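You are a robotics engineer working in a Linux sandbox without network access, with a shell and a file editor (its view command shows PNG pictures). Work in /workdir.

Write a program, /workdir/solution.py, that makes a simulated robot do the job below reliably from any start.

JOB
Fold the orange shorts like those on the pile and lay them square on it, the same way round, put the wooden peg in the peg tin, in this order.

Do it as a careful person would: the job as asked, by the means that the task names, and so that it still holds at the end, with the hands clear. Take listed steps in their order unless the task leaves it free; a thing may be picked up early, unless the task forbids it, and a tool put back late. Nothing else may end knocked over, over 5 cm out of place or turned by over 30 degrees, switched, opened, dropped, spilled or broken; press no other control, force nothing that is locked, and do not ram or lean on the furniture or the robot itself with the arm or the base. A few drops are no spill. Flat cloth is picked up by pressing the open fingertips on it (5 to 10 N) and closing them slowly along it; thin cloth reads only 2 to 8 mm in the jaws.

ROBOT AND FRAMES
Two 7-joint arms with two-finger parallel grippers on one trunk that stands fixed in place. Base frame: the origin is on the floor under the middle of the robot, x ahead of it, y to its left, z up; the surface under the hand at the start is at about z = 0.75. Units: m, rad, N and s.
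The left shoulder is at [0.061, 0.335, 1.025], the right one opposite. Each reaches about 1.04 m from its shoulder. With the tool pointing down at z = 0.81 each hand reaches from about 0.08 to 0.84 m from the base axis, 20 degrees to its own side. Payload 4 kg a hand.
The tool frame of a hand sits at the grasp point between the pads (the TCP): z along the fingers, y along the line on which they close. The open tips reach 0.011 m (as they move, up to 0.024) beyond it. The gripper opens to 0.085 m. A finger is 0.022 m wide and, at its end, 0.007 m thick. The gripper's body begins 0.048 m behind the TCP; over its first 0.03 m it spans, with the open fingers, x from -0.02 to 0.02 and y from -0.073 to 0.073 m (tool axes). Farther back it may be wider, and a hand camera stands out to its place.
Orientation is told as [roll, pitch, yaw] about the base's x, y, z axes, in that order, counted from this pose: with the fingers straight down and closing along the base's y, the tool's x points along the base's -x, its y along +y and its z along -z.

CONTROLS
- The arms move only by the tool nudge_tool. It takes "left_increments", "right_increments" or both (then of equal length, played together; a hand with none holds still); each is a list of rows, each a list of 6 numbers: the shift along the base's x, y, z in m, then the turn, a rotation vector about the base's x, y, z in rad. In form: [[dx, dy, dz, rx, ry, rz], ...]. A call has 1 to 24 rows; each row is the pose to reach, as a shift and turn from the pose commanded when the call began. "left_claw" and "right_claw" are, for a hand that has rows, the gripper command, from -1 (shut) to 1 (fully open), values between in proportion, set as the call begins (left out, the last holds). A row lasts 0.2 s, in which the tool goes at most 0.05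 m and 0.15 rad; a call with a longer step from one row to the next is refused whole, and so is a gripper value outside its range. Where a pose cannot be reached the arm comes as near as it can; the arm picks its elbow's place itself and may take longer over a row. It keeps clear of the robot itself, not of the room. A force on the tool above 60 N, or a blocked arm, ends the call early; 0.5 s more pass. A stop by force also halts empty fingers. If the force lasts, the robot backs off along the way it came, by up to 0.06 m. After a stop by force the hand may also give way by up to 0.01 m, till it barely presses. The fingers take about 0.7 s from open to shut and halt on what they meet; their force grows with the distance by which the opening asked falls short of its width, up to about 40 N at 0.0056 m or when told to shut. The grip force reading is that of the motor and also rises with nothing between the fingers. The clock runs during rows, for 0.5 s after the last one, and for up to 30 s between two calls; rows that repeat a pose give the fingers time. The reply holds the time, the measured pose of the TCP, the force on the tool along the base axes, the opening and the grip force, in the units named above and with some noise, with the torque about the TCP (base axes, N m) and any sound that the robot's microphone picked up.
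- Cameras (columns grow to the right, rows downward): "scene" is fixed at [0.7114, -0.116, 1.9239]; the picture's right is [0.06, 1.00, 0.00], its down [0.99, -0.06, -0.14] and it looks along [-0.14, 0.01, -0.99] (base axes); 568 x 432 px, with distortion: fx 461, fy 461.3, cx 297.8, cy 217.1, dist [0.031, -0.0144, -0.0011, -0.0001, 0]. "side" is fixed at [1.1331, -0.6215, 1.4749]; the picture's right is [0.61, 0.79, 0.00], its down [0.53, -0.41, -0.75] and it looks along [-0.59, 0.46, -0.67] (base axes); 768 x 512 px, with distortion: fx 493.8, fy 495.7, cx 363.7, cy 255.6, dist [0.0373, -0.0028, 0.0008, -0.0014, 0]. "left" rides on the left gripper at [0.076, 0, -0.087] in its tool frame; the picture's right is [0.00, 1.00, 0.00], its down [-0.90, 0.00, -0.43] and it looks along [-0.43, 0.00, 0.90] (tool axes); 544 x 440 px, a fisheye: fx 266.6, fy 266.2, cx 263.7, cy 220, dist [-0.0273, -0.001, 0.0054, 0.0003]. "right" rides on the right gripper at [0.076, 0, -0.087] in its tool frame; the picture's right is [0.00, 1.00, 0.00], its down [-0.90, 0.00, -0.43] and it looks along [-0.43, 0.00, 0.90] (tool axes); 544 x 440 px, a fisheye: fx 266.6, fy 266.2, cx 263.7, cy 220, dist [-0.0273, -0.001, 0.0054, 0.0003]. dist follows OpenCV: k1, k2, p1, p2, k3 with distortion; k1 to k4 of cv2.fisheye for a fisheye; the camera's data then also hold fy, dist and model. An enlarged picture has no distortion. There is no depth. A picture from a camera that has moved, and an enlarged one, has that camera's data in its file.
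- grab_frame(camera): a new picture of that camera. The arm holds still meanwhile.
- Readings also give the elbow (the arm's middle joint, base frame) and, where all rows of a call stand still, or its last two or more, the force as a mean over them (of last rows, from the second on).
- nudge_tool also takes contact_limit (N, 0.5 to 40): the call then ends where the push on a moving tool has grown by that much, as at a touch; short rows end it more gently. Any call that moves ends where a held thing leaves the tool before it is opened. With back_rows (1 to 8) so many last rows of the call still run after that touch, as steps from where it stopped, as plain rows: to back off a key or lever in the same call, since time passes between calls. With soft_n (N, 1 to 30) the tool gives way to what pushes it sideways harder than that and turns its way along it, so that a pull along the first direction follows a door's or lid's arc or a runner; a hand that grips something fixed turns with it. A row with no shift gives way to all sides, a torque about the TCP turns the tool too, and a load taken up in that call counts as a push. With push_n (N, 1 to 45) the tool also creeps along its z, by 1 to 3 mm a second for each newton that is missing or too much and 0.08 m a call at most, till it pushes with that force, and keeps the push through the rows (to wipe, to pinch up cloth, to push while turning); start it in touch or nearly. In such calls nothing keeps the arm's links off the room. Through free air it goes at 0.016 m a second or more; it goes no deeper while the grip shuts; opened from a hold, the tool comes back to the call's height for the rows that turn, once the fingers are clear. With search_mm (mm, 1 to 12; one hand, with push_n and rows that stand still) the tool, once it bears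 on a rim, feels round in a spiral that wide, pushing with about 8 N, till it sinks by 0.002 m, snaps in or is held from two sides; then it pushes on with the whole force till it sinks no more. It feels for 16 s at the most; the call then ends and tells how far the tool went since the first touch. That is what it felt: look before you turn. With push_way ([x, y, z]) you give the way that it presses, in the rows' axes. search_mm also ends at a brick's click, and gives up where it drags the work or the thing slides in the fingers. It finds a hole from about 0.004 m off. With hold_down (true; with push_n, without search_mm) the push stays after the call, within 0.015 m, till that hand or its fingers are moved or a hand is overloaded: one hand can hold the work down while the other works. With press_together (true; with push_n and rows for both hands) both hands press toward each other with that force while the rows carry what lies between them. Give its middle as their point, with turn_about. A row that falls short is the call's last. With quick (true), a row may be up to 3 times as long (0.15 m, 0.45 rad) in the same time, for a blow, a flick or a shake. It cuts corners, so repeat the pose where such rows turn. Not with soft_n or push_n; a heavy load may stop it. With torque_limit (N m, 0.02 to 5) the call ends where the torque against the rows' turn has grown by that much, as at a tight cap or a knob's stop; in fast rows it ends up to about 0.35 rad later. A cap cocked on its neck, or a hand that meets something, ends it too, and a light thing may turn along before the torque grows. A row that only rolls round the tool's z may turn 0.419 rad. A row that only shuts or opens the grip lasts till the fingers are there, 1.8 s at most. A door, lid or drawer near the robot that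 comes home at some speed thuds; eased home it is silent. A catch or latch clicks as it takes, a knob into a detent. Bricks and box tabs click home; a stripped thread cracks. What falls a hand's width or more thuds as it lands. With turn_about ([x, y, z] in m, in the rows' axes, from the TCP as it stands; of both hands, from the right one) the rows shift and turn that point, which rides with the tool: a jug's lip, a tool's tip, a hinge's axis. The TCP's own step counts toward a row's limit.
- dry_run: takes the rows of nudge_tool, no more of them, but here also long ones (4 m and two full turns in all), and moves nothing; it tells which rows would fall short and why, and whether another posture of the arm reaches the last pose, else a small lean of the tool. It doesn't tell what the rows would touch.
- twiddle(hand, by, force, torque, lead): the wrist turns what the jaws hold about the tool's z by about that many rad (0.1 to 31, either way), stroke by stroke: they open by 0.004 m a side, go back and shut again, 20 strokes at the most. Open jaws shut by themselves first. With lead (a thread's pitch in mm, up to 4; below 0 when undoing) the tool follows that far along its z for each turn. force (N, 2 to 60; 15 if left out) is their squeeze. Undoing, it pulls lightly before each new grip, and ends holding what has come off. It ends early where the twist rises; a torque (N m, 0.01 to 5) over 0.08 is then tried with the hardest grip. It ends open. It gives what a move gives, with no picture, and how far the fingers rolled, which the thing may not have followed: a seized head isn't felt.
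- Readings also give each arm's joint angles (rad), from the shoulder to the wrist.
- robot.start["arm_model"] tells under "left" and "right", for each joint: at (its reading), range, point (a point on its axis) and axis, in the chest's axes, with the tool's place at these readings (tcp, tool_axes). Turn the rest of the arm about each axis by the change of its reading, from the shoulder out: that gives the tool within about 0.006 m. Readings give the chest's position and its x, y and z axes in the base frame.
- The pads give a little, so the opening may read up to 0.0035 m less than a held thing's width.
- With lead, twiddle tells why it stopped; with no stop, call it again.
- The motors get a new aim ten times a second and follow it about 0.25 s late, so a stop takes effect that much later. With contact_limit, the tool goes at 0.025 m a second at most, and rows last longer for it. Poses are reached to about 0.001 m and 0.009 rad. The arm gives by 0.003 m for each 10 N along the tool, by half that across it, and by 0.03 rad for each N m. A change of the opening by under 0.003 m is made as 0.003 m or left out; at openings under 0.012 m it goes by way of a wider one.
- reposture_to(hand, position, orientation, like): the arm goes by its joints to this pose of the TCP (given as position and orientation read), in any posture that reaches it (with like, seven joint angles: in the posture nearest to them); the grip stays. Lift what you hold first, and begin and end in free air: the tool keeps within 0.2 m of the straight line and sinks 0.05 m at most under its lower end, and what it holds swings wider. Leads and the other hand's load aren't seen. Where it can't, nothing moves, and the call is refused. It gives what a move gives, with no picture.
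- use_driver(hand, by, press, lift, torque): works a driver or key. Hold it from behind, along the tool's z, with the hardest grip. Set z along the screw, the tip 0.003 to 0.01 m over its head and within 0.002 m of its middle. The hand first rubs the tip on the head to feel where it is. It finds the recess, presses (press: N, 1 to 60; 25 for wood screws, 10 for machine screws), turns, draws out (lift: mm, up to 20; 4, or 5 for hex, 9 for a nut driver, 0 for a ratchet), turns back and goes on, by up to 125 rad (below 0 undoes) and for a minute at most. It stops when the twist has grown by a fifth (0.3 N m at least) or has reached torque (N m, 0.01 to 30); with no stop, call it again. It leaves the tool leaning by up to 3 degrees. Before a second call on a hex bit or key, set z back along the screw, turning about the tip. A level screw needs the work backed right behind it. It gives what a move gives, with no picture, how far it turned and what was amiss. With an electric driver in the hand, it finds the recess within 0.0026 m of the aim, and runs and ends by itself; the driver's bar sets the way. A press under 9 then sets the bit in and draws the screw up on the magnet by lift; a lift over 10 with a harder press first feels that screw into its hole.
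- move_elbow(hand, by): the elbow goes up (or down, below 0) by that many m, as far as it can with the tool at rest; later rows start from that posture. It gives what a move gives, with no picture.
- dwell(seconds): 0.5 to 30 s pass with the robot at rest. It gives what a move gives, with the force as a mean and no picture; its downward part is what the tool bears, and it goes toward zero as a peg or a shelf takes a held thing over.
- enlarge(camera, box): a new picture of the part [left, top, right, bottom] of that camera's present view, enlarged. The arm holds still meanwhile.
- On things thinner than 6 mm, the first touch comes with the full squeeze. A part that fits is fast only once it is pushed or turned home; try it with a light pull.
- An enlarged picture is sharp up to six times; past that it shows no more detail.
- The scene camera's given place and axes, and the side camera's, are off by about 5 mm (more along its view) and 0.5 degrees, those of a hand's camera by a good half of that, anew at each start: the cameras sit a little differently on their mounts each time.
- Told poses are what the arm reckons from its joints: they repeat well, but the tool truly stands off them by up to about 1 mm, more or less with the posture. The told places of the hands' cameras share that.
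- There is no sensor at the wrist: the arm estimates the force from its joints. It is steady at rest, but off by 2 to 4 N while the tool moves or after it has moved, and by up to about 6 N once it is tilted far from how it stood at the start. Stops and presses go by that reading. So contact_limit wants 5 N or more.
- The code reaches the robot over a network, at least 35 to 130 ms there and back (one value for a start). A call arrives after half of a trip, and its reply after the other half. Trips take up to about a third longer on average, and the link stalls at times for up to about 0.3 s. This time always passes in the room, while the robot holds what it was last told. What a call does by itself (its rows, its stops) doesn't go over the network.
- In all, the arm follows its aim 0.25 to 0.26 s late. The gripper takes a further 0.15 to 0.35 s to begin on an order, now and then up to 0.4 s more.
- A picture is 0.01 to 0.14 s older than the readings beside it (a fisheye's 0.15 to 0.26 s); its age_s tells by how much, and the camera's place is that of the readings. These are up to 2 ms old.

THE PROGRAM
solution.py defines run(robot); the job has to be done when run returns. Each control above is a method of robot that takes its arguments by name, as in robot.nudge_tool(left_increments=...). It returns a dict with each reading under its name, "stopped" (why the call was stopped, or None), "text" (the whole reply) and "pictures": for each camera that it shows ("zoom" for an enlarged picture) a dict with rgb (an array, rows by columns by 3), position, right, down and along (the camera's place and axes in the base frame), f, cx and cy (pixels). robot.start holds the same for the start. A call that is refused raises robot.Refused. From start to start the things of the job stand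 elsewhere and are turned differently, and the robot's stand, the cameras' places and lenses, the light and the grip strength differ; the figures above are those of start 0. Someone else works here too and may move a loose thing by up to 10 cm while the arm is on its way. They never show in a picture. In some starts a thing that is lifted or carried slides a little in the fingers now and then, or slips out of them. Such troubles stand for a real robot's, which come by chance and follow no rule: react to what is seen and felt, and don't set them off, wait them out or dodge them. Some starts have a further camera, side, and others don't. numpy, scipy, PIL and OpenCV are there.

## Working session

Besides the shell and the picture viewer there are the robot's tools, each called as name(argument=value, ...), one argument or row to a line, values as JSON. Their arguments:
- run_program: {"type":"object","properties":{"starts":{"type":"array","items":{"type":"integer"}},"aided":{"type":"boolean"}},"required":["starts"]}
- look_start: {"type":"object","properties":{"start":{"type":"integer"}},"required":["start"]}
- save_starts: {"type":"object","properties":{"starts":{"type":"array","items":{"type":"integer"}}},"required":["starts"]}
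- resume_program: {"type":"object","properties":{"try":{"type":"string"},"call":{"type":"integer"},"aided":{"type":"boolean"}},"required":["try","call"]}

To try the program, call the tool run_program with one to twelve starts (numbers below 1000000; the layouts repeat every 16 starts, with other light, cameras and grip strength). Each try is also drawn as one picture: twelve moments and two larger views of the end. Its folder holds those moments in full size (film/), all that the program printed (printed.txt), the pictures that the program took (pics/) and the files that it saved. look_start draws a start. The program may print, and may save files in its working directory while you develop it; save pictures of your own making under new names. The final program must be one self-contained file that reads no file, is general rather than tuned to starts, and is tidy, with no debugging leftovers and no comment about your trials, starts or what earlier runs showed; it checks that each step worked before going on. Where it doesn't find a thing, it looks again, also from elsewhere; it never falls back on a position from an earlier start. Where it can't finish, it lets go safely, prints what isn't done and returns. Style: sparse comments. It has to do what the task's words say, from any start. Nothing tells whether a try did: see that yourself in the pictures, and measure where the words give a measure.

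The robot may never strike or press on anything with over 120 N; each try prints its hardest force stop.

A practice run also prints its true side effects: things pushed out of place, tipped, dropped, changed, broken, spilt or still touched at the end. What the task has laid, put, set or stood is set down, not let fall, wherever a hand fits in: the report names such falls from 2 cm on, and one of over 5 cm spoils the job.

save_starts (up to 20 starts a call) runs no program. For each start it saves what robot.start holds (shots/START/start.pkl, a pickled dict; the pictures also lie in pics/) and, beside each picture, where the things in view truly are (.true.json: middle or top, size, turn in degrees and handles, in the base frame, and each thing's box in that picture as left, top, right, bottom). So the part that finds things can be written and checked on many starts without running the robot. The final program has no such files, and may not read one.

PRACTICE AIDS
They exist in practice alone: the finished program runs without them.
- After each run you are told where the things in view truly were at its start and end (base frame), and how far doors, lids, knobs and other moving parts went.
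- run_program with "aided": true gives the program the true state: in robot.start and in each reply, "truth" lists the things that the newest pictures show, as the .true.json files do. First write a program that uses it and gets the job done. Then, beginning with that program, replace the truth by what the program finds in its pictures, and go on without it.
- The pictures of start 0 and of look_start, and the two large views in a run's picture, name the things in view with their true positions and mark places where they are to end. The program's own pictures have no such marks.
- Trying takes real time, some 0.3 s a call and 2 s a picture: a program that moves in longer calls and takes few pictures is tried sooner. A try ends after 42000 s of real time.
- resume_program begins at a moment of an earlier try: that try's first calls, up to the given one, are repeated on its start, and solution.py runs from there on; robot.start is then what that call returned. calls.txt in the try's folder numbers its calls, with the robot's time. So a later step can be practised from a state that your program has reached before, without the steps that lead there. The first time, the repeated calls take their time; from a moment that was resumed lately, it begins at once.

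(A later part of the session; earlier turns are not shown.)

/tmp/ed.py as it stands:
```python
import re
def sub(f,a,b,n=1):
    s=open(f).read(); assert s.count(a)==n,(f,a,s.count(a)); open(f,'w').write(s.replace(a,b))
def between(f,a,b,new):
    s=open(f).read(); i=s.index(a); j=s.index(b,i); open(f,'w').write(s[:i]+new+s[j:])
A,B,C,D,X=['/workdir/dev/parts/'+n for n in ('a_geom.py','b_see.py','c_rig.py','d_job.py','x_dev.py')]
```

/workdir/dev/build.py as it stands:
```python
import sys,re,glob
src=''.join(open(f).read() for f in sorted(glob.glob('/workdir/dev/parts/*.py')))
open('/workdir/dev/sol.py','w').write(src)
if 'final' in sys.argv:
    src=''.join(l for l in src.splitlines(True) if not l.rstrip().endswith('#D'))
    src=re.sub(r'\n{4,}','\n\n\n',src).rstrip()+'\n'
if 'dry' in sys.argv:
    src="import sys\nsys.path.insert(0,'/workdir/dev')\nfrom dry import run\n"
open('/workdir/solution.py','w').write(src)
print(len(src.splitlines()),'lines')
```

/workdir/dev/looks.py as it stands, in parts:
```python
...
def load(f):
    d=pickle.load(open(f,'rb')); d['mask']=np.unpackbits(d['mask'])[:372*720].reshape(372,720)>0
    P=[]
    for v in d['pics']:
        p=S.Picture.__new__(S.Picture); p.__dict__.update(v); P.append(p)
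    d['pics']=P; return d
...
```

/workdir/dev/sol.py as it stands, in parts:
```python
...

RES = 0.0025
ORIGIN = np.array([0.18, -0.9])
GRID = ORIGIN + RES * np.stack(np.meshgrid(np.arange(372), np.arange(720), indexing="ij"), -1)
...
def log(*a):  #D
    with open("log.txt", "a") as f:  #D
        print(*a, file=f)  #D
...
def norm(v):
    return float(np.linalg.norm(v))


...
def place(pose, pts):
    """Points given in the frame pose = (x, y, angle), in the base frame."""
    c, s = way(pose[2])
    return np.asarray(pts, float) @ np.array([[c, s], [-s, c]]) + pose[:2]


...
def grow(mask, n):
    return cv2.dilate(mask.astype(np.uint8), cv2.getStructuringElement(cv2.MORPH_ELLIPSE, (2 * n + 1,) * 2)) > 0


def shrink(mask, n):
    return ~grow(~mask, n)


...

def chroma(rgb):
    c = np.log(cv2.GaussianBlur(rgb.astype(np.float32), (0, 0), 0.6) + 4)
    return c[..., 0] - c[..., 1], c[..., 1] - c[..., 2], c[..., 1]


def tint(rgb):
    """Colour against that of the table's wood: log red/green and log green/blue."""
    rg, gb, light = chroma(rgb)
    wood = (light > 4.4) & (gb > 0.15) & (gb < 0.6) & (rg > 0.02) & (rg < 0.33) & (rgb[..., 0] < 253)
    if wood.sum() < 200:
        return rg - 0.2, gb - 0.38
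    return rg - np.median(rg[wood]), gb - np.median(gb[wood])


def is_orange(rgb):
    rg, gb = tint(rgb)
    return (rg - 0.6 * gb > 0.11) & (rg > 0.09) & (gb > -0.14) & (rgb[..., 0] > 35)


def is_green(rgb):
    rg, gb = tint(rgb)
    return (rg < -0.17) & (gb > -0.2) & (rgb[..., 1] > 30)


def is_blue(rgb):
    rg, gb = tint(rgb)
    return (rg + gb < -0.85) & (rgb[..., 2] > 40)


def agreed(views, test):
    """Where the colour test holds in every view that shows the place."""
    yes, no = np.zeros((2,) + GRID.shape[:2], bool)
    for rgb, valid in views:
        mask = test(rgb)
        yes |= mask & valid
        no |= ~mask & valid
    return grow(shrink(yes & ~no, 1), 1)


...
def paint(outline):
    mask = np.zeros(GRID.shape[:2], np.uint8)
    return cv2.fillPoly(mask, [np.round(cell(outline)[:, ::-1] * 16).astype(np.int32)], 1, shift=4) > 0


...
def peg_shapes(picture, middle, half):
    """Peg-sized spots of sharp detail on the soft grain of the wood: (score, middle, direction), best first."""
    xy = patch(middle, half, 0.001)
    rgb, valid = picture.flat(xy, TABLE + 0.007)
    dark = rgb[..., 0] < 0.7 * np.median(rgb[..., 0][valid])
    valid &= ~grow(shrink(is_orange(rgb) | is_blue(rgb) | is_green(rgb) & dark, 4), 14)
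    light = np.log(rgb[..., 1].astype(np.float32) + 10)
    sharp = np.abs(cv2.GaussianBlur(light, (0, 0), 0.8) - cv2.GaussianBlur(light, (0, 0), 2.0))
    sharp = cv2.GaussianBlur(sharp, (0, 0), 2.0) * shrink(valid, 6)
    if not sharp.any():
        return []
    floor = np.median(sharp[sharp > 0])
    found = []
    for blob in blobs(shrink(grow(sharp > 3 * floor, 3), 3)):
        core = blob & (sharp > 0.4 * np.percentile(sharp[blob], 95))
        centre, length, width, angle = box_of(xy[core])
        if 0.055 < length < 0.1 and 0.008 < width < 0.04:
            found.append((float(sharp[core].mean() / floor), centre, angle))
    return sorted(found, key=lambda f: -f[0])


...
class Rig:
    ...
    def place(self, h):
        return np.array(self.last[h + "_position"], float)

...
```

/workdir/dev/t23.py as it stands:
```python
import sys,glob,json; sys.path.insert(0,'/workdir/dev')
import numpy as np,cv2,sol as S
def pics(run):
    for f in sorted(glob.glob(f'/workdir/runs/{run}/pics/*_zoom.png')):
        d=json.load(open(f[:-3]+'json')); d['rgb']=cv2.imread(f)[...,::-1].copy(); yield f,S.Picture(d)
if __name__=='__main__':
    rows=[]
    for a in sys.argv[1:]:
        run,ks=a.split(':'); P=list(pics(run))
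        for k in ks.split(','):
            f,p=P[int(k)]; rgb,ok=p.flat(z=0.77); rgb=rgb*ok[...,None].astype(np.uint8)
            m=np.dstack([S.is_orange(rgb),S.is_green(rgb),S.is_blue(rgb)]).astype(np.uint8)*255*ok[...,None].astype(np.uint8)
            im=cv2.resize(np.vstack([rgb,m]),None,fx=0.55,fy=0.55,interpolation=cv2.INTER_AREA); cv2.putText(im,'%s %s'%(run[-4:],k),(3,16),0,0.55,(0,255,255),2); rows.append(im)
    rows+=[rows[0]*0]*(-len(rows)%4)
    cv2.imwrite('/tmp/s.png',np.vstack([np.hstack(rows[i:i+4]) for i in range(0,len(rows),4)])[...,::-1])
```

View /tmp/s.png

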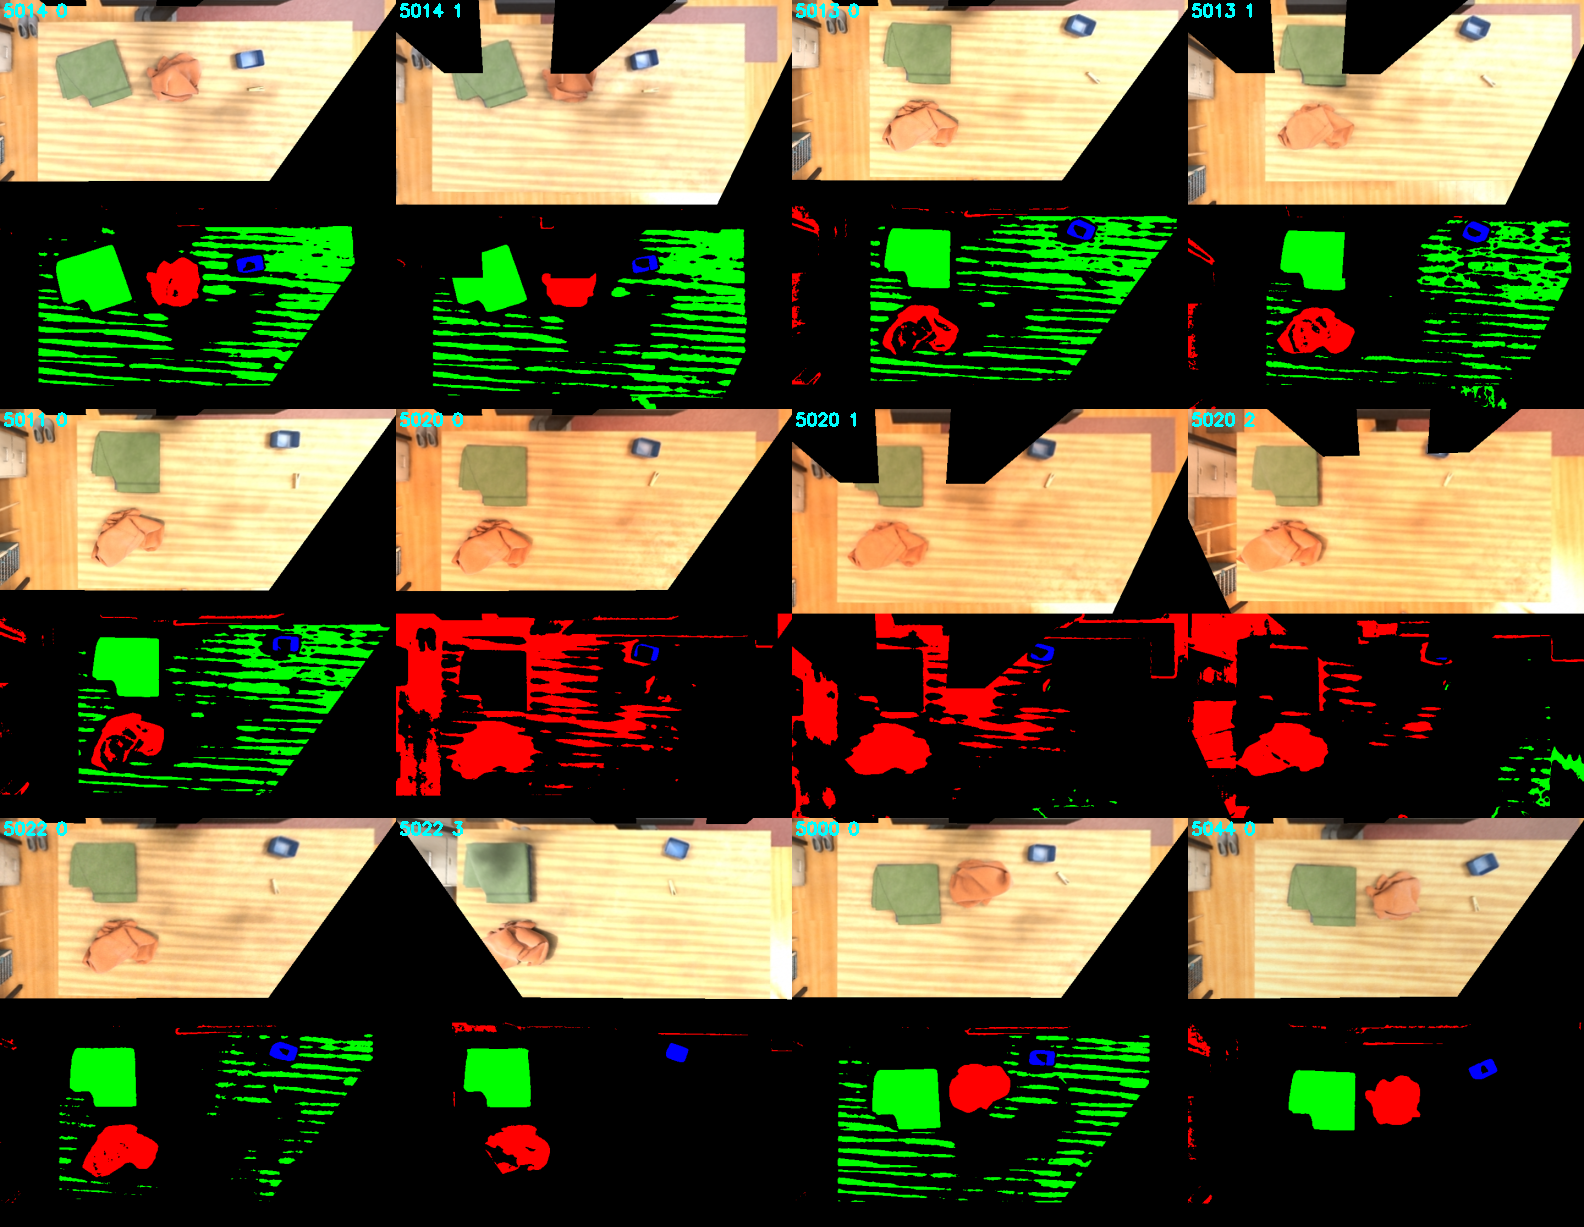

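```bash
cd /workdir && cat > dev/cdata.py <<'EOF'
import sys,glob,pickle,json,os; sys.path.insert(0,'/workdir/dev')
import numpy as np,cv2,sol as S
from t23 import pics
def flat(p,z):
    v=(np.dstack([S.GRID,np.full(S.GRID.shape[:2],z)])-p['position'])@np.array([p['right'],p['down'],p['along']]).T
    off=np.linalg.norm(v[...,:2],axis=-1,keepdims=True)+1e-9; a=np.arctan2(off,v[...,2:]); k=p['dist']
    uv=(p['f']*v[...,:2]/off*a*(1+k[0]*a**2+k[1]*a**4+k[2]*a**6+k[3]*a**8)+[p['cx'],p['cy']]).astype(np.float32)
    rgb=cv2.remap(np.asarray(p['rgb']),uv[...,0],uv[...,1],cv2.INTER_LINEAR); tan=v[...,:2]/np.maximum(v[...,2:],1e-3)
    ac,dn=np.abs(tan[...,0]),tan[...,1]; ok=((uv>1)&(uv<[542,438])).all(-1)&~((dn>0.7)|(dn>0.12)&(ac>0.27)&(ac<0.45+1.1*dn))&(a[...,0]<0.95)
    return rgb*ok[...,None].astype(np.uint8),ok,np.linalg.norm(uv-[272,220],axis=-1)/350
def labels(s):
    T=[t for g in glob.glob(f'/workdir/shots/{s}/pics/*.true.json') for t in json.load(open(g))['things']]
    def near(name,r): 
        m=np.zeros(S.GRID.shape[:2],bool)
        for t in T:
            if t['name']==name and (t.get('centre') or t.get('top')): m|=np.linalg.norm(S.GRID-(t.get('centre') or t['top'])[:2],axis=-1)<r
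        return m
    table=(S.GRID[...,0]>0.32)&(S.GRID[...,0]<0.95)&(np.abs(S.GRID[...,1])<0.6)&~near('orange walking shorts',0.22)&~near('folded shorts',0.26)&~near('peg tin',0.09)&~near('wooden peg',0.06)
    return table,near('orange walking shorts',0.055),near('folded shorts',0.09)&~near('orange walking shorts',0.2),near('peg tin',0.05)
def raw():
    for f in sorted(glob.glob('/workdir/shots/*/start.pkl')):
        d=pickle.load(open(f,'rb')); s=int(f.split('/')[-2]); L=labels(s)
        for h in S.HANDS:
            rgb,ok,r=flat(d['pictures'][h],0.775); yield s,h,rgb,ok,r,L
if __name__=='__main__':
    np.set_printoptions(linewidth=200,suppress=True,precision=2); R=[]
    for s,h,rgb,ok,r,(t,o,g,b) in raw():
        rg,gb,li=S.chroma(rgb); ok=S.shrink(ok,3); m=t&ok&(rgb[...,0]<248)
        if m.sum()<3000: print('few',s,h,m.sum()); continue
        A=np.c_[np.ones(m.sum()),r[m]**2]; c1=np.linalg.lstsq(A,rg[m],rcond=None)[0]; c2=np.linalg.lstsq(A,gb[m],rcond=None)[0]
        med=lambda k,v:np.median(v[k&ok&(rgb[...,0]<248)]) if (k&ok&(rgb[...,0]<248)).sum()>150 else np.nan
        drg=rg-c1[0]-c1[1]*r*r; dgb=gb-c2[0]-c2[1]*r*r; dl=li-np.median(li[t&ok])
        R.append([s,*c1,*c2,drg[m].std(),dgb[m].std(),med(o,drg),med(o,dgb),med(o,dl),med(g,drg),med(g,dgb),med(g,dl)])
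    R=np.array(R)
    for k,n in enumerate('rg0 rg_r2 gb0 gb_r2 sd_rg sd_gb o_rg o_gb o_li g_rg g_gb g_li'.split(),1):
        v=R[:,k]; i=np.argsort(v)[:np.isfinite(v).sum()]; print('%8s n%3d'%(n,len(i)),'low',v[i[:5]],R[i[:5],0].astype(int),'med %.3f'%np.nanmedian(v),'high',v[i[-5:]],R[i[-5:],0].astype(int))
EOF
python3 dev/cdata.py; grep -h "^PILE" runs/01[2-7]*/log.txt | awk '{print $NF}' | sort -n | uniq -c
```

```text
few 5000 left 2807
few 5013 right 1692
few 5020 right 2085
few 5022 left 34
few 5022 right 1253
few 5028 left 563
few 5044 left 1090
few 5051 left 2520
     rg0 n144 low [-0.15 -0.11 -0.05 -0.05  0.01] [5031 5000 5025 5014 5034] med 0.216 high [0.28 0.28 0.3  0.31 0.32] [5038    7 5023 5052 5025]
   rg_r2 n144 low [-0.67 -0.5  -0.47 -0.44 -0.43] [5002    6    6    1 5018] med -0.040 high [0.16 0.17 0.22 0.33 0.58] [5025 5034 5000 5011 5031]
     gb0 n144 low [0.26 0.26 0.27 0.29 0.29] [5002 5031 5011 5010 5041] med 0.384 high [0.46 0.46 0.47 0.48 0.51] [5047    6 5037 5025 5047]
   gb_r2 n144 low [-0.34 -0.31 -0.31 -0.29 -0.29] [5028 5000 5055    6 5057] med -0.101 high [0.06 0.07 0.1  0.18 0.48] [5043    5 5041    3 5011]
   sd_rg n144 low [0.01 0.01 0.01 0.01 0.01] [5059 5024 5016    5   15] med 0.026 high [0.13 0.13 0.14 0.15 0.15] [5001 5030 5009 5031 5025]
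   sd_gb n144 low [0.02 0.02 0.02 0.02 0.02] [5053 5057   12 5054    2] med 0.031 high [0.07 0.09 0.1  0.11 0.13] [5025 5047 5041 5031 5011]
    o_rg n114 low [0.2  0.2  0.22 0.23 0.24] [5041 5006 5053   14 5008] med 0.305 high [0.5  0.55 0.56 0.64 0.66] [5025 5014 5034 5031 5000]
    o_gb n114 low [-0.01 -0.01 -0.    0.01  0.02] [5006 5053 5003    3 5027] med 0.083 high [0.14 0.15 0.15 0.16 0.16] [   2 5007 5041    4 5031]
    o_li n114 low [-0.78 -0.76 -0.73 -0.68 -0.66] [5009 5021 5018 5043 5034] med -0.407 high [-0.21 -0.2  -0.19 -0.19 -0.18] [5010 5040 5006 5053   14]
    g_rg n 66 low [-0.34 -0.33 -0.33 -0.32 -0.32] [5043    3    5   11 5045] med -0.290 high [-0.24 -0.23 -0.22 -0.2  -0.19] [  10 5011 5057 5028 5044]
    g_gb n 66 low [-0.06 -0.05 -0.05 -0.04 -0.04] [5005 5024 5039 5040 5054] med 0.012 high [0.05 0.06 0.06 0.06 0.07] [5010 5019 5011 5007 5035]
    g_li n 66 low [-0.55 -0.49 -0.47 -0.46 -0.44] [5039 5027 5039 5059 5055] med -0.280 high [-0.18 -0.16 -0.15 -0.14 -0.13] [5053   10 5054 5040 5006]
      1 0.0
      8 0.01
     16 0.02
     32 0.03
     20 0.04
      5 0.05
      4 0.06
      2 0.07
      3 0.08
      6 0.09
      3 0.1
      1 0.11
      3 0.12
      2 0.13
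```

```bash
cd /workdir && python3 - <<'EOF'
import sys; sys.path.insert(0,'/tmp')
from ed import *
sub('/workdir/dev/cdata.py',"T=[t for g in glob.glob(f'/workdir/shots/{s}/pics/*.true.json') for t in json.load(open(g))['things']]","T=list({json.dumps([t['name'],t.get('centre') or t.get('top')]):t for g in glob.glob(f'/workdir/shots/*/pics/*.true.json') if int(g.split('/')[3])%16==s%16 for t in json.load(open(g))['things']}.values())\n    if not any(t['name']=='folded shorts' for t in T): print('no pile',s)")
sub('/workdir/dev/cdata.py',"def labels(s):","import functools\ndef labels(s): return labels_(s%16)\n@functools.cache\ndef labels_(s):")
EOF
python3 dev/cdata.py
```

```text
few 5000 left 2373
few 5000 right 268
no pile 9
few 5013 right 1692
no pile 6
no pile 7
few 5020 right 2085
few 5022 left 34
few 5022 right 1253
few 5028 left 563
few 5034 right 345
few 5044 left 1090
few 5051 left 2520
     rg0 n142 low [-0.15 -0.05  0.09  0.1   0.1 ] [5031 5014 5028 5011 5044] med 0.217 high [0.28 0.28 0.3  0.31 0.31] [5038    7 5023 5052 5025]
   rg_r2 n142 low [-0.5  -0.47 -0.4  -0.39 -0.35] [   6    6 5001 5030 5017] med -0.038 high [0.08 0.15 0.18 0.33 0.58] [5011    3 5034 5011 5031]
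     gb0 n142 low [0.26 0.26 0.27 0.29 0.29] [5002 5031 5011 5010 5041] med 0.384 high [0.46 0.47 0.47 0.48 0.51] [   6 5037 5025 5025 5047]
   gb_r2 n142 low [-0.51 -0.34 -0.32 -0.31 -0.29] [5025 5028 5050 5055    6] med -0.095 high [0.07 0.07 0.1  0.18 0.48] [5002    5 5041    3 5011]
   sd_rg n142 low [0.01 0.01 0.01 0.01 0.01] [5059 5024 5016    5   15] med 0.025 high [0.13 0.13 0.13 0.13 0.15] [   6 5047 5001 5030 5031]
   sd_gb n142 low [0.02 0.02 0.02 0.02 0.02] [5053 5057   12 5054    2] med 0.030 high [0.09 0.1  0.1  0.11 0.13] [5047 5025 5041 5031 5011]
    o_rg n112 low [0.2  0.2  0.22 0.23 0.23] [5041 5006 5053 5025   14] med 0.301 high [0.39 0.39 0.41 0.55 0.64] [5047 5031    9 5014 5031]
    o_gb n112 low [-0.01 -0.01 -0.   -0.    0.01] [5006 5053 5025 5003    3] med 0.082 high [0.14 0.15 0.15 0.16 0.16] [5034 5007 5041    4 5031]
    o_li n112 low [-0.79 -0.76 -0.73 -0.68 -0.66] [5009 5021 5018 5043 5013] med -0.412 high [-0.21 -0.2  -0.19 -0.19 -0.18] [5010 5040 5006 5053   14]
    g_rg n 77 low [-0.34 -0.33 -0.33 -0.32 -0.32] [5043    3    5   11 5045] med -0.285 high [-0.23 -0.22 -0.21 -0.2  -0.19] [5011 5057    1 5028 5044]
    g_gb n 77 low [-0.07 -0.07 -0.06 -0.06 -0.05] [5002    8 5005 5009 5024] med 0.009 high [0.05 0.06 0.06 0.06 0.07] [5010 5019 5011 5007 5035]
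    g_li n 77 low [-0.55 -0.49 -0.48 -0.47 -0.46] [5039 5027 5009 5039 5059] med -0.275 high [-0.17 -0.16 -0.15 -0.14 -0.13] [   4   10 5054 5040 5006]
```

```bash
cd /workdir && python3 - <<'EOF'
import sys; sys.path.insert(0,'/tmp')
from ed import *
f='/workdir/dev/cdata.py'
sub(f,"\n    if not any(t['name']=='folded shorts' for t in T): print('no pile',s)","""
    g=[g for g in sorted(glob.glob('/workdir/runs/01[25-7]_start*/log.txt')) if int(g.split('start')[1].split('/')[0])%16==s][-1]
    pile=np.array([l for l in open(g) if l.startswith('PILE')][0].split('[')[1].split(']')[0].split(),float); pm=S.paint(S.place(pile,S.FOLDED))""")
sub(f,"~near('folded shorts',0.26)","~S.grow(pm,24)")
sub(f,"near('folded shorts',0.09)&","S.shrink(pm,14)&")
EOF
python3 dev/cdata.py
```

```text
few 5000 left 2373
few 5000 right 274
few 5001 right 1513
few 5013 right 2208
few 5014 right 49
few 5020 right 2088
few 5022 left 34
few 5022 right 1319
few 5028 left 563
few 5034 right 345
few 5044 left 1090
few 5051 left 2562
     rg0 n140 low [0.08 0.1  0.12 0.12 0.13] [5028 5011 5044    4 5056] med 0.218 high [0.29 0.3  0.31 0.31 0.32] [   6 5023 5052 5025 5047]
   rg_r2 n140 low [-0.25 -0.23 -0.17 -0.16 -0.16] [5033 5046 5057   13 5004] med -0.035 high [0.08 0.15 0.17 0.18 0.27] [5011    5    3 5034 5011]
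     gb0 n140 low [0.26 0.29 0.29 0.29 0.3 ] [5002 5041 5010 5028 5019] med 0.384 high [0.46 0.47 0.48 0.49 0.54] [5007 5037 5025    6 5047]
   gb_r2 n140 low [-0.4  -0.34 -0.32 -0.31 -0.31] [5030 5033    6 5046 5050] med -0.096 high [0.09 0.12 0.18 0.2  0.33] [5043 5041    5    3 5011]
   sd_rg n140 low [0.01 0.01 0.01 0.01 0.01] [5059 5024 5016    5   15] med 0.024 high [0.05 0.07 0.08 0.1  0.13] [5044 5047 5011 5025 5031]
   sd_gb n140 low [0.02 0.02 0.02 0.02 0.02] [5053 5057   12 5054   10] med 0.029 high [0.09 0.1  0.12 0.14 0.15] [5041 5047 5025 5011 5031]
    o_rg n110 low [0.2  0.2  0.22 0.24 0.24] [5041 5006 5053   14 5008] med 0.294 high [0.35 0.35 0.35 0.36 0.38] [5009 5018    2    4 5031]
    o_gb n110 low [-0.01 -0.01 -0.    0.    0.01] [5006 5053 5003    3 5027] med 0.078 high [0.14 0.14 0.14 0.15 0.16] [   2 5034 5007 5041    4]
    o_li n110 low [-0.79 -0.76 -0.73 -0.68 -0.66] [5009 5021 5018 5043 5034] med -0.411 high [-0.21 -0.2  -0.19 -0.19 -0.18] [5010 5040 5006 5053   14]
    g_rg n105 low [-0.34 -0.33 -0.33 -0.33 -0.33] [5043    5    3   11 5045] med -0.283 high [-0.22 -0.21 -0.2  -0.18 -0.17] [   1 5028    7 5044 5031]
    g_gb n105 low [-0.12 -0.11 -0.09 -0.07 -0.07] [5047 5009 5029 5046    6] med 0.002 high [0.05 0.05 0.06 0.06 0.06] [5010 5019 5011 5035 5007]
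    g_li n105 low [-0.55 -0.53 -0.5  -0.49 -0.47] [5039 5046 5039 5009 5027] med -0.286 high [-0.16 -0.16 -0.16 -0.14 -0.14] [5006 5040    9 5015    2]
```

```bash
cd /workdir && python3 - <<'EOF'
import sys,glob; sys.path.insert(0,'dev')
from t23 import *
rows=[]
for run in ('021_start5022','021_start5000','021_start5044'):
    P=list(pics(run)); print(run,[(p.rgb.shape[0],int(p.f[0]),int(100*(p.rgb[...,0]>252).mean()),int(p.rgb.mean())) for f,p in P])
    ims=[cv2.resize(p.rgb,(190,190),interpolation=cv2.INTER_AREA) for f,p in P]; ims+=[ims[0]*0]*(18-len(ims))
    rows+=[np.hstack(ims[:9]),np.hstack(ims[9:18])]
cv2.imwrite('/tmp/s.png',np.vstack(rows)[...,::-1])
EOF
```

```text
021_start5022 [(544, 126, 24, 140), (544, 598, 97, 225), (544, 596, 97, 224), (544, 126, 46, 158), (544, 1670, 61, 198), (544, 532, 57, 200), (544, 501, 0, 130), (544, 510, 92, 220), (544, 541, 8, 147), (544, 126, 34, 148), (544, 126, 2, 114), (544, 566, 74, 194), (544, 630, 5, 166), (544, 126, 1, 116), (544, 126, 44, 152), (544, 898, 57, 192), (544, 446, 95, 220)]
021_start5000 [(544, 126, 32, 147), (544, 604, 0, 174), (544, 595, 0, 167), (544, 126, 3, 119), (544, 1632, 0, 146), (544, 529, 2, 165), (544, 519, 11, 156), (544, 510, 0, 164), (544, 518, 17, 154), (544, 126, 4, 117), (544, 126, 12, 128), (544, 966, 0, 139), (544, 980, 6, 162), (544, 126, 10, 127), (544, 126, 0, 107), (544, 889, 0, 145), (544, 446, 10, 176)]
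021_start5044 [(544, 126, 0, 132), (544, 601, 0, 172), (544, 603, 0, 172), (544, 126, 0, 116), (544, 1544, 0, 158), (544, 540, 1, 169), (544, 542, 0, 147), (544, 495, 0, 170), (544, 496, 0, 133), (544, 126, 1, 112), (544, 126, 0, 106), (544, 954, 6, 163), (544, 959, 0, 148), (544, 126, 0, 100), (544, 126, 1, 115), (544, 901, 0, 158), (544, 446, 0, 173)]
```

View /tmp/s.png

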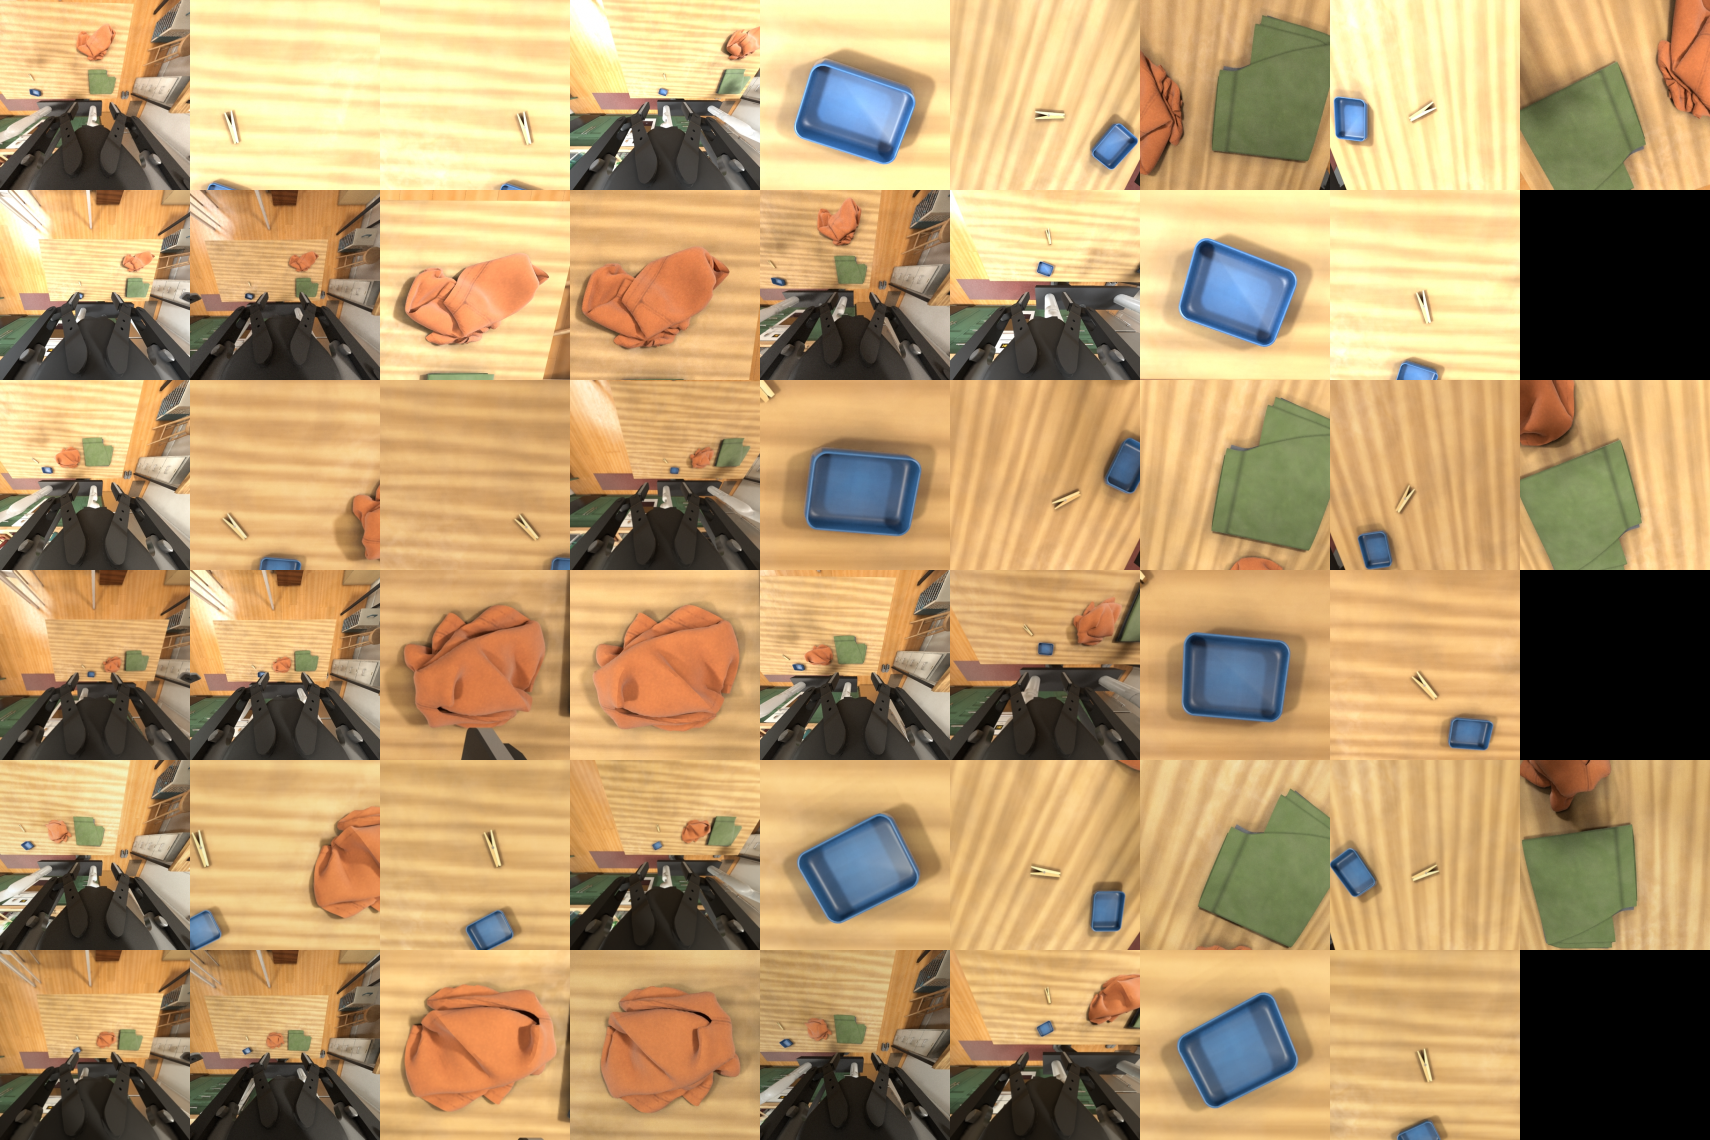

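```bash
cd /workdir && python3 - <<'EOF'
import sys; sys.path.insert(0,'/tmp')
from ed import *
between(B,"def chroma(rgb):","def agreed(views",'''def tint(rgb):
    """Colour against that of the wood, the brightest thing on the table: log red/green and log green/blue."""
    light = np.log(cv2.GaussianBlur(rgb.astype(np.float32), (0, 0), 0.6) + 4)
    rg, gb = light[..., 0] - light[..., 1], light[..., 1] - light[..., 2]
    shown = rgb[::4, ::4][rgb[::4, ::4, 1] > 30]
    bright = np.percentile(shown, 80, axis=0) if len(shown) else np.full(3, 255)
    wood = (rgb > 0.82 * bright)[..., :2].all(-1) & ~grow(rgb[..., 0] > CLIPPED, 1) & (gb > 0.15) & (rg > 0)
    if wood.sum() < 200:
        return rg - 0.18, gb - 0.36
    return rg - np.median(rg[wood]), gb - np.median(gb[wood])


def is_orange(rgb):
    rg, gb = tint(rgb)
    least = np.where(rgb[..., 0] > CLIPPED, 0.06, 0.11)
    return (rg - 0.6 * gb > least) & (rg > least - 0.02) & (gb > -0.14) & (rgb[..., 0] > 35)


def is_green(rgb):
    rg, gb = tint(rgb)
    return (rg < -0.16) & (gb > -0.2) & (rgb[..., 1] > 30) & (rgb[..., 0] < 225)


def is_blue(rgb):
    rg, gb = tint(rgb)
    return (rg + gb < -0.8) & (rgb[..., 2] > 40)


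''')
sub(A,"RES = 0.0025\n","CLIPPED = 251\nRES = 0.0025\n")
sub(B,"""    dark = rgb[..., 0] < 0.7 * np.median(rgb[..., 0][valid])
    valid &= ~grow(shrink(is_orange(rgb) | is_blue(rgb) | is_green(rgb) & dark, 4), 14)
""","""    valid &= ~grow(shrink(is_orange(rgb) | is_blue(rgb) | is_green(rgb), 4), 14)
""")
EOF
python3 dev/build.py; cat > dev/t24.py <<'EOF'
import sys,glob; sys.path.insert(0,'/workdir/dev')
import numpy as np,cv2,sol as S
from cdata import raw,labels
from t23 import pics
np.set_printoptions(linewidth=220,suppress=True,precision=2)
def zooms():
    for run in sorted(glob.glob('/workdir/runs/021_start*')):
        s=int(run.split('start')[1]); L=labels(s)
        for k,(f,p) in enumerate(pics(run.split('/')[-1])):
            if s in (5011,5013,5014) and k>4: break
            rgb,ok=p.flat(z=0.775); yield s,k,rgb,ok,None,L
for src in (raw,zooms):
    R=[];N=[]
    for s,h,rgb,ok,r,(t,o,g,b) in src():
        ok=S.shrink(ok,3); rg,gb=S.tint(rgb); O,G,B=S.is_orange(rgb),S.is_green(rgb),S.is_blue(rgb)
        fr=lambda m,v:100*v[m&ok].mean() if (m&ok).sum()>150 else np.nan
        med=lambda m,v:np.median(v[m&ok]) if (m&ok).sum()>150 else np.nan
        u=t&(rgb[...,0]<248)
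        R.append([med(u,rg),med(u,gb),fr(t,O),fr(t,G),fr(t,B),fr(o,O),fr(g,G),med(o,rg-0.6*gb),med(g,rg)]); N.append('%d%s'%(s,str(h)[0] if isinstance(h,str) else '.%d'%h))
    R=np.array(R); N=np.array(N)
    for k,n in enumerate('t_rg t_gb falseO falseG falseB O G o_val g_val'.split()):
        v=R[:,k]; i=np.argsort(v)[:np.isfinite(v).sum()]; print('%7s n%3d'%(n,len(i)),'low',v[i[:4]],*N[i[:4]],'med %.2f'%np.nanmedian(v),'high',v[i[-4:]],*N[i[-4:]])
    print()
EOF
sed -i 's/rg,gb,li=S.chroma(rgb)/rg=gb=li=None/' dev/cdata.py; python3 dev/t24.py; python3 dev/t23.py 021_start5014:0,1 021_start5013:0,1 021_start5011:0 021_start5020:0,1,2 021_start5022:0,9,11,14
```

```text
1283 lines
   t_rg n150 low [-0.02 -0.02 -0.02 -0.01] 5028r 5033r 5031r 5004r med 0.00 high [0.07 0.14 0.15 0.26] 5022r 5013r 5020r 5034r
   t_gb n150 low [-0.04 -0.03 -0.02 -0.02] 5031r 5004r 5028r 5033r med 0.01 high [0.04 0.04 0.07 0.24] 5043l 5058l 5034r 5020r
 falseO n152 low [0. 0. 0. 0.] 0l 1r 11l 10l med 0.00 high [ 1.81  2.53 10.88 41.47] 5011l 5014r 5013r 5034r
 falseG n152 low [0. 0. 0. 0.] 0l 0r 1l 1r med 0.00 high [0.01 0.05 0.07 0.1 ] 4r 5047r 5031r 5025r
 falseB n152 low [0. 0. 0. 0.] 0l 0r 1l 1r med 0.00 high [0. 0. 0. 0.] 8l 8r 9l 9r
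      O n119 low [50.49 69.63 74.64 80.78] 5022l 5024l 5043l 5040l med 100.00 high [100. 100. 100. 100.] 5059r 5011l 6l 5009l
      G n114 low [ 0.   20.38 22.65 97.34] 5034r 5014r 5000r 5013r med 100.00 high [100. 100. 100. 100.] 5010r 5010l 5009r 5009l
  o_val n119 low [0.07 0.15 0.15 0.17] 5022l 9r 5024l 5000l med 0.24 high [0.29 0.29 0.29 0.32] 5009l 5013l 5021l 5034r
  g_val n114 low [-0.32 -0.32 -0.32 -0.32] 5043r 11r 5021r 5054r med -0.28 high [-0.18 -0.15 -0.15 -0.03] 5013r 5000r 5014r 5034r

   t_rg n140 low [-0.02 -0.01 -0.01 -0.01] 5011.4 5000.15 5044.0 5024.11 med 0.00 high [0.15 0.15 0.16 0.19] 5013.0 5020.1 5020.2 5020.3
   t_gb n140 low [-0.03 -0.03 -0.02 -0.02] 5022.14 5024.11 5024.12 5022.3 med 0.00 high [0.07 0.08 0.09 0.15] 5043.12 5020.1 5020.0 5011.0
 falseO n149 low [0. 0. 0. 0.] 5039.15 5039.6 5039.7 5039.8 med 0.00 high [5.42 6.16 6.4  9.99] 5013.1 5013.0 5020.1 5020.3
 falseG n149 low [0. 0. 0. 0.] 5043.2 5039.10 5039.11 5039.12 med 0.00 high [0. 0. 0. 0.] 5024.2 5024.3 5024.4 5022.5
 falseB n149 low [0. 0. 0. 0.] 5043.2 5039.10 5039.11 5039.12 med 0.00 high [0. 0. 0. 0.] 5024.2 5024.3 5024.4 5022.5
      O n 83 low [94.67 96.45 97.36 98.15] 5020.2 5022.3 5043.3 5039.11 med 100.00 high [100. 100. 100. 100.] 5020.3 5022.13 5020.1 5014.4
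      G n 70 low [ 0.   58.92 88.58 99.83] 5020.3 5020.2 5013.0 5013.1 med 100.00 high [100. 100. 100. 100.] 5022.0 5051.0 5039.13 5022.3
  o_val n 83 low [0.11 0.11 0.12 0.14] 5020.0 5011.0 5020.2 5022.0 med 0.24 high [0.28 0.29 0.3  0.32] 5039.9 5039.3 5024.3 5051.3
  g_val n 70 low [-0.34 -0.34 -0.33 -0.33] 5039.6 5039.8 5043.0 5051.6 med -0.31 high [-0.18 -0.17 -0.16 -0.13] 5013.1 5013.0 5020.2 5020.3
```

View /tmp/s.png

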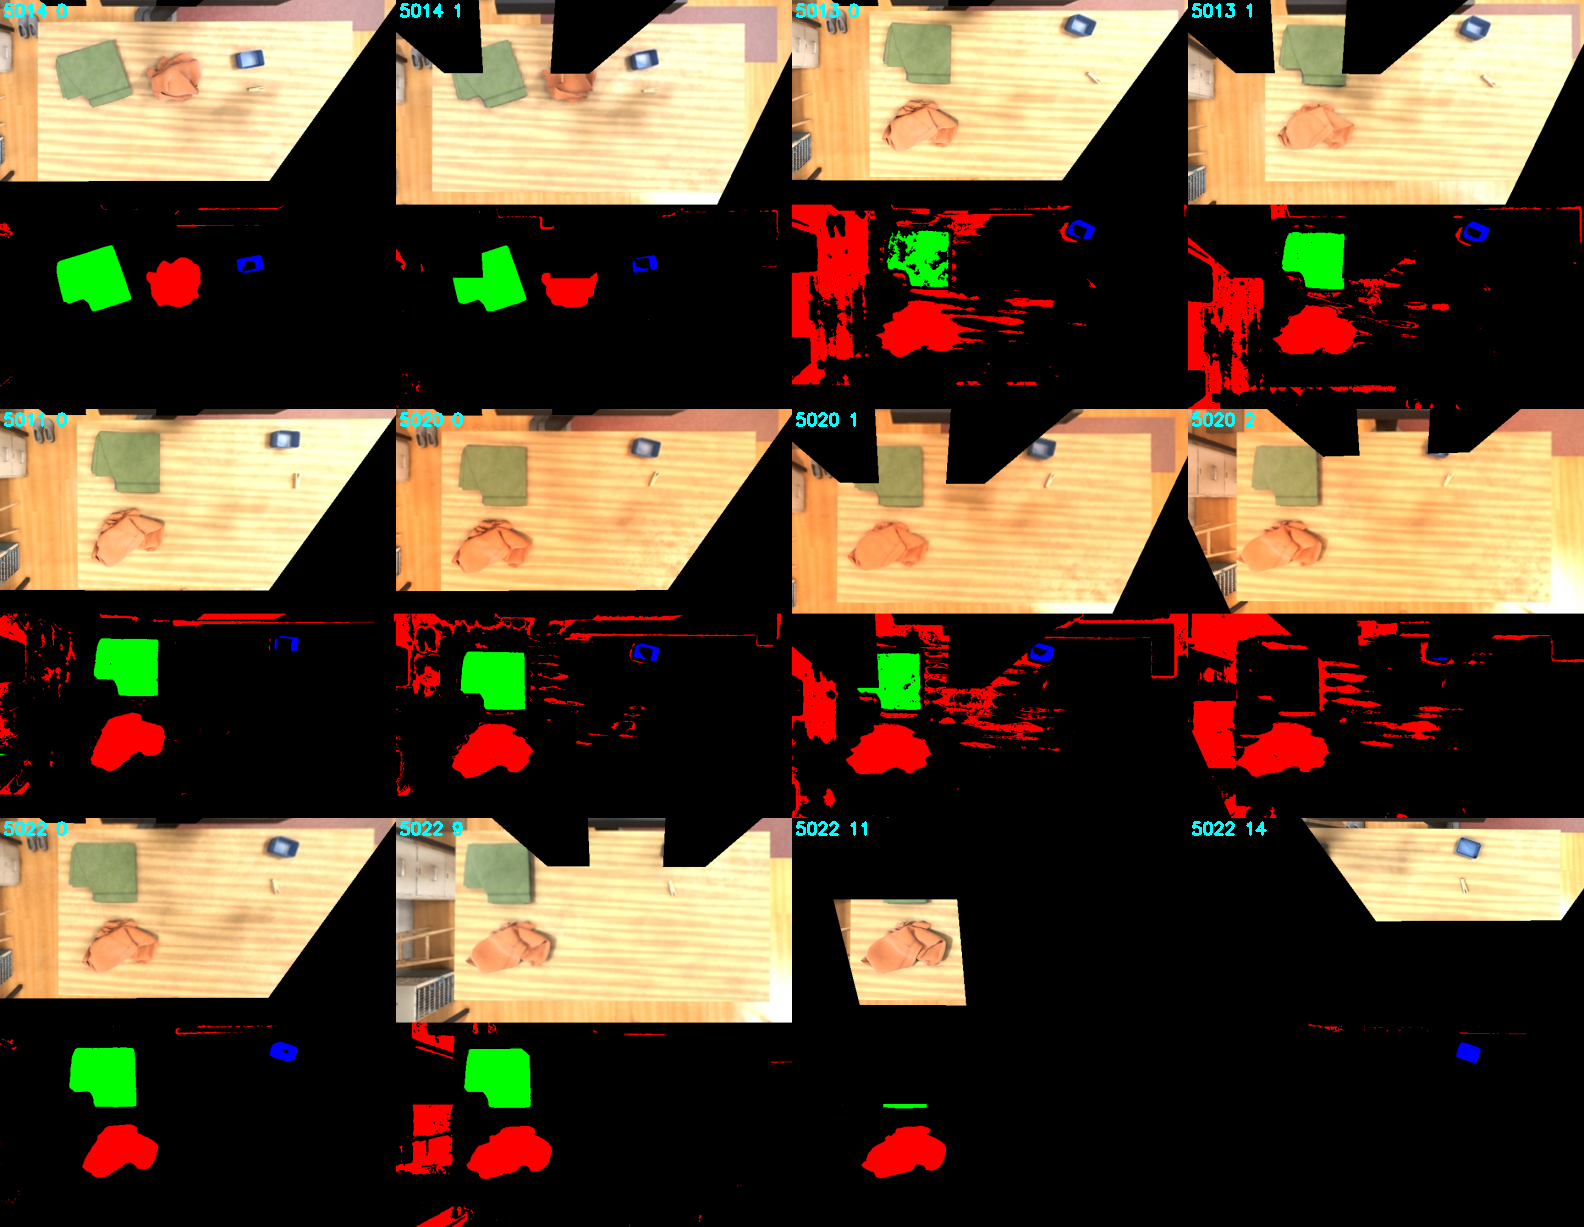

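```bash
cd /workdir && python3 - <<'EOF'
import sys; sys.path.insert(0,'/tmp')
from ed import *
between(B,"    shown = rgb[::4","def is_orange",'''    shown = rgb[::4, ::4][rgb[::4, ::4, 1] > 30]
    bright = np.minimum(np.percentile(shown, 80, axis=0) if len(shown) else 255, [255, 200, 0])
    wood = (rgb >= 0.82 * bright).all(-1) & ~grow(rgb[..., 0] > CLIPPED, 1) & (gb > 0.22) & (rg > 0.03)
    if wood.sum() < 200:
        return rg - 0.2, gb - 0.38
    wood &= rg < np.percentile(rg[wood], 30) + 0.12
    return rg - np.median(rg[wood]), gb - np.median(gb[wood])


''')
EOF
python3 dev/build.py; python3 dev/t24.py; python3 dev/t23.py 021_start5014:0,1 021_start5013:0,1 021_start5011:0 021_start5020:0,1,2,3 021_start5022:9,11,14
```

```text
1284 lines
   t_rg n150 low [-0.11 -0.03 -0.03 -0.02] 5000r 5031r 5028r 5046r med 0.00 high [0.01 0.02 0.02 0.14] 3l 5034r 5011r 5020r
   t_gb n150 low [-0.07 -0.04 -0.03 -0.03] 5000r 5031r 5028r 5004r med 0.00 high [0.02 0.02 0.04 0.24] 5025r 7l 5001r 5020r
 falseO n152 low [0. 0. 0. 0.] 0l 1r 11l 10l med 0.00 high [0.91 1.05 1.13 1.72] 4r 5044r 5041r 5011l
 falseG n152 low [0. 0. 0. 0.] 0l 0r 1l 1r med 0.00 high [0.05 0.11 0.13 0.14] 5047r 5031r 5025r 5000r
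 falseB n152 low [0. 0. 0. 0.] 0l 0r 1l 1r med 0.00 high [0. 0. 0. 0.] 8l 8r 9l 9r
      O n119 low [47.87 67.73 69.37 74.12] 5022l 5034r 5024l 5043l med 100.00 high [100. 100. 100. 100.] 5014l 5012r 5012l 5059r
      G n114 low [ 98.05  99.57  99.92 100.  ] 5034r 6l 5044r 5037r med 100.00 high [100. 100. 100. 100.] 13r 5014r 5011r 5011l
  o_val n119 low [0.06 0.1  0.11 0.12] 5022l 5000r 5034r 5014r med 0.24 high [0.29 0.29 0.29 0.29] 5013l 5018l 5009l 5021l
  g_val n114 low [-0.32 -0.32 -0.32 -0.32] 5043r 11r 5021r 5003r med -0.28 high [-0.22 -0.21 -0.19 -0.19] 5031l 5011l 5044r 5020r

   t_rg n140 low [-0.02 -0.01 -0.01 -0.01] 5011.4 5000.15 5000.4 5024.11 med 0.00 high [0.05 0.06 0.08 0.13] 5020.1 5020.3 5020.0 5020.2
   t_gb n140 low [-0.03 -0.03 -0.02 -0.02] 5024.11 5022.3 5024.12 5051.11 med 0.00 high [0.05 0.05 0.07 0.23] 5020.1 5020.0 5043.12 5020.2
 falseO n149 low [0. 0. 0. 0.] 5039.15 5039.6 5039.7 5039.8 med 0.00 high [0.42 0.65 0.76 2.19] 5043.11 5011.3 5043.3 5013.4
 falseG n149 low [0. 0. 0. 0.] 5043.2 5039.10 5039.11 5039.12 med 0.00 high [0. 0. 0. 0.] 5024.2 5024.3 5024.4 5022.5
 falseB n149 low [0. 0. 0. 0.] 5043.2 5039.10 5039.11 5039.12 med 0.00 high [0. 0. 0. 0.] 5024.3 5022.6 5022.5 5013.1
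      O n 83 low [11.05 22.98 24.52 44.33] 5020.2 5013.0 5020.3 5011.0 med 100.00 high [100. 100. 100. 100.] 5044.13 5022.6 5051.13 5044.14
      G n 70 low [100. 100. 100. 100.] 5039.0 5043.8 5024.3 5044.6 med 100.00 high [100. 100. 100. 100.] 5014.0 5013.4 5051.3 5051.13
  o_val n 83 low [-0.02  0.03  0.05  0.06] 5020.2 5020.3 5013.0 5011.0 med 0.24 high [0.28 0.29 0.3  0.32] 5039.9 5039.3 5024.3 5051.3
  g_val n 70 low [-0.34 -0.34 -0.33 -0.33] 5039.8 5039.6 5043.0 5014.1 med -0.31 high [-0.25 -0.24 -0.22 -0.19] 5020.0 5044.0 5013.4 5020.2
```

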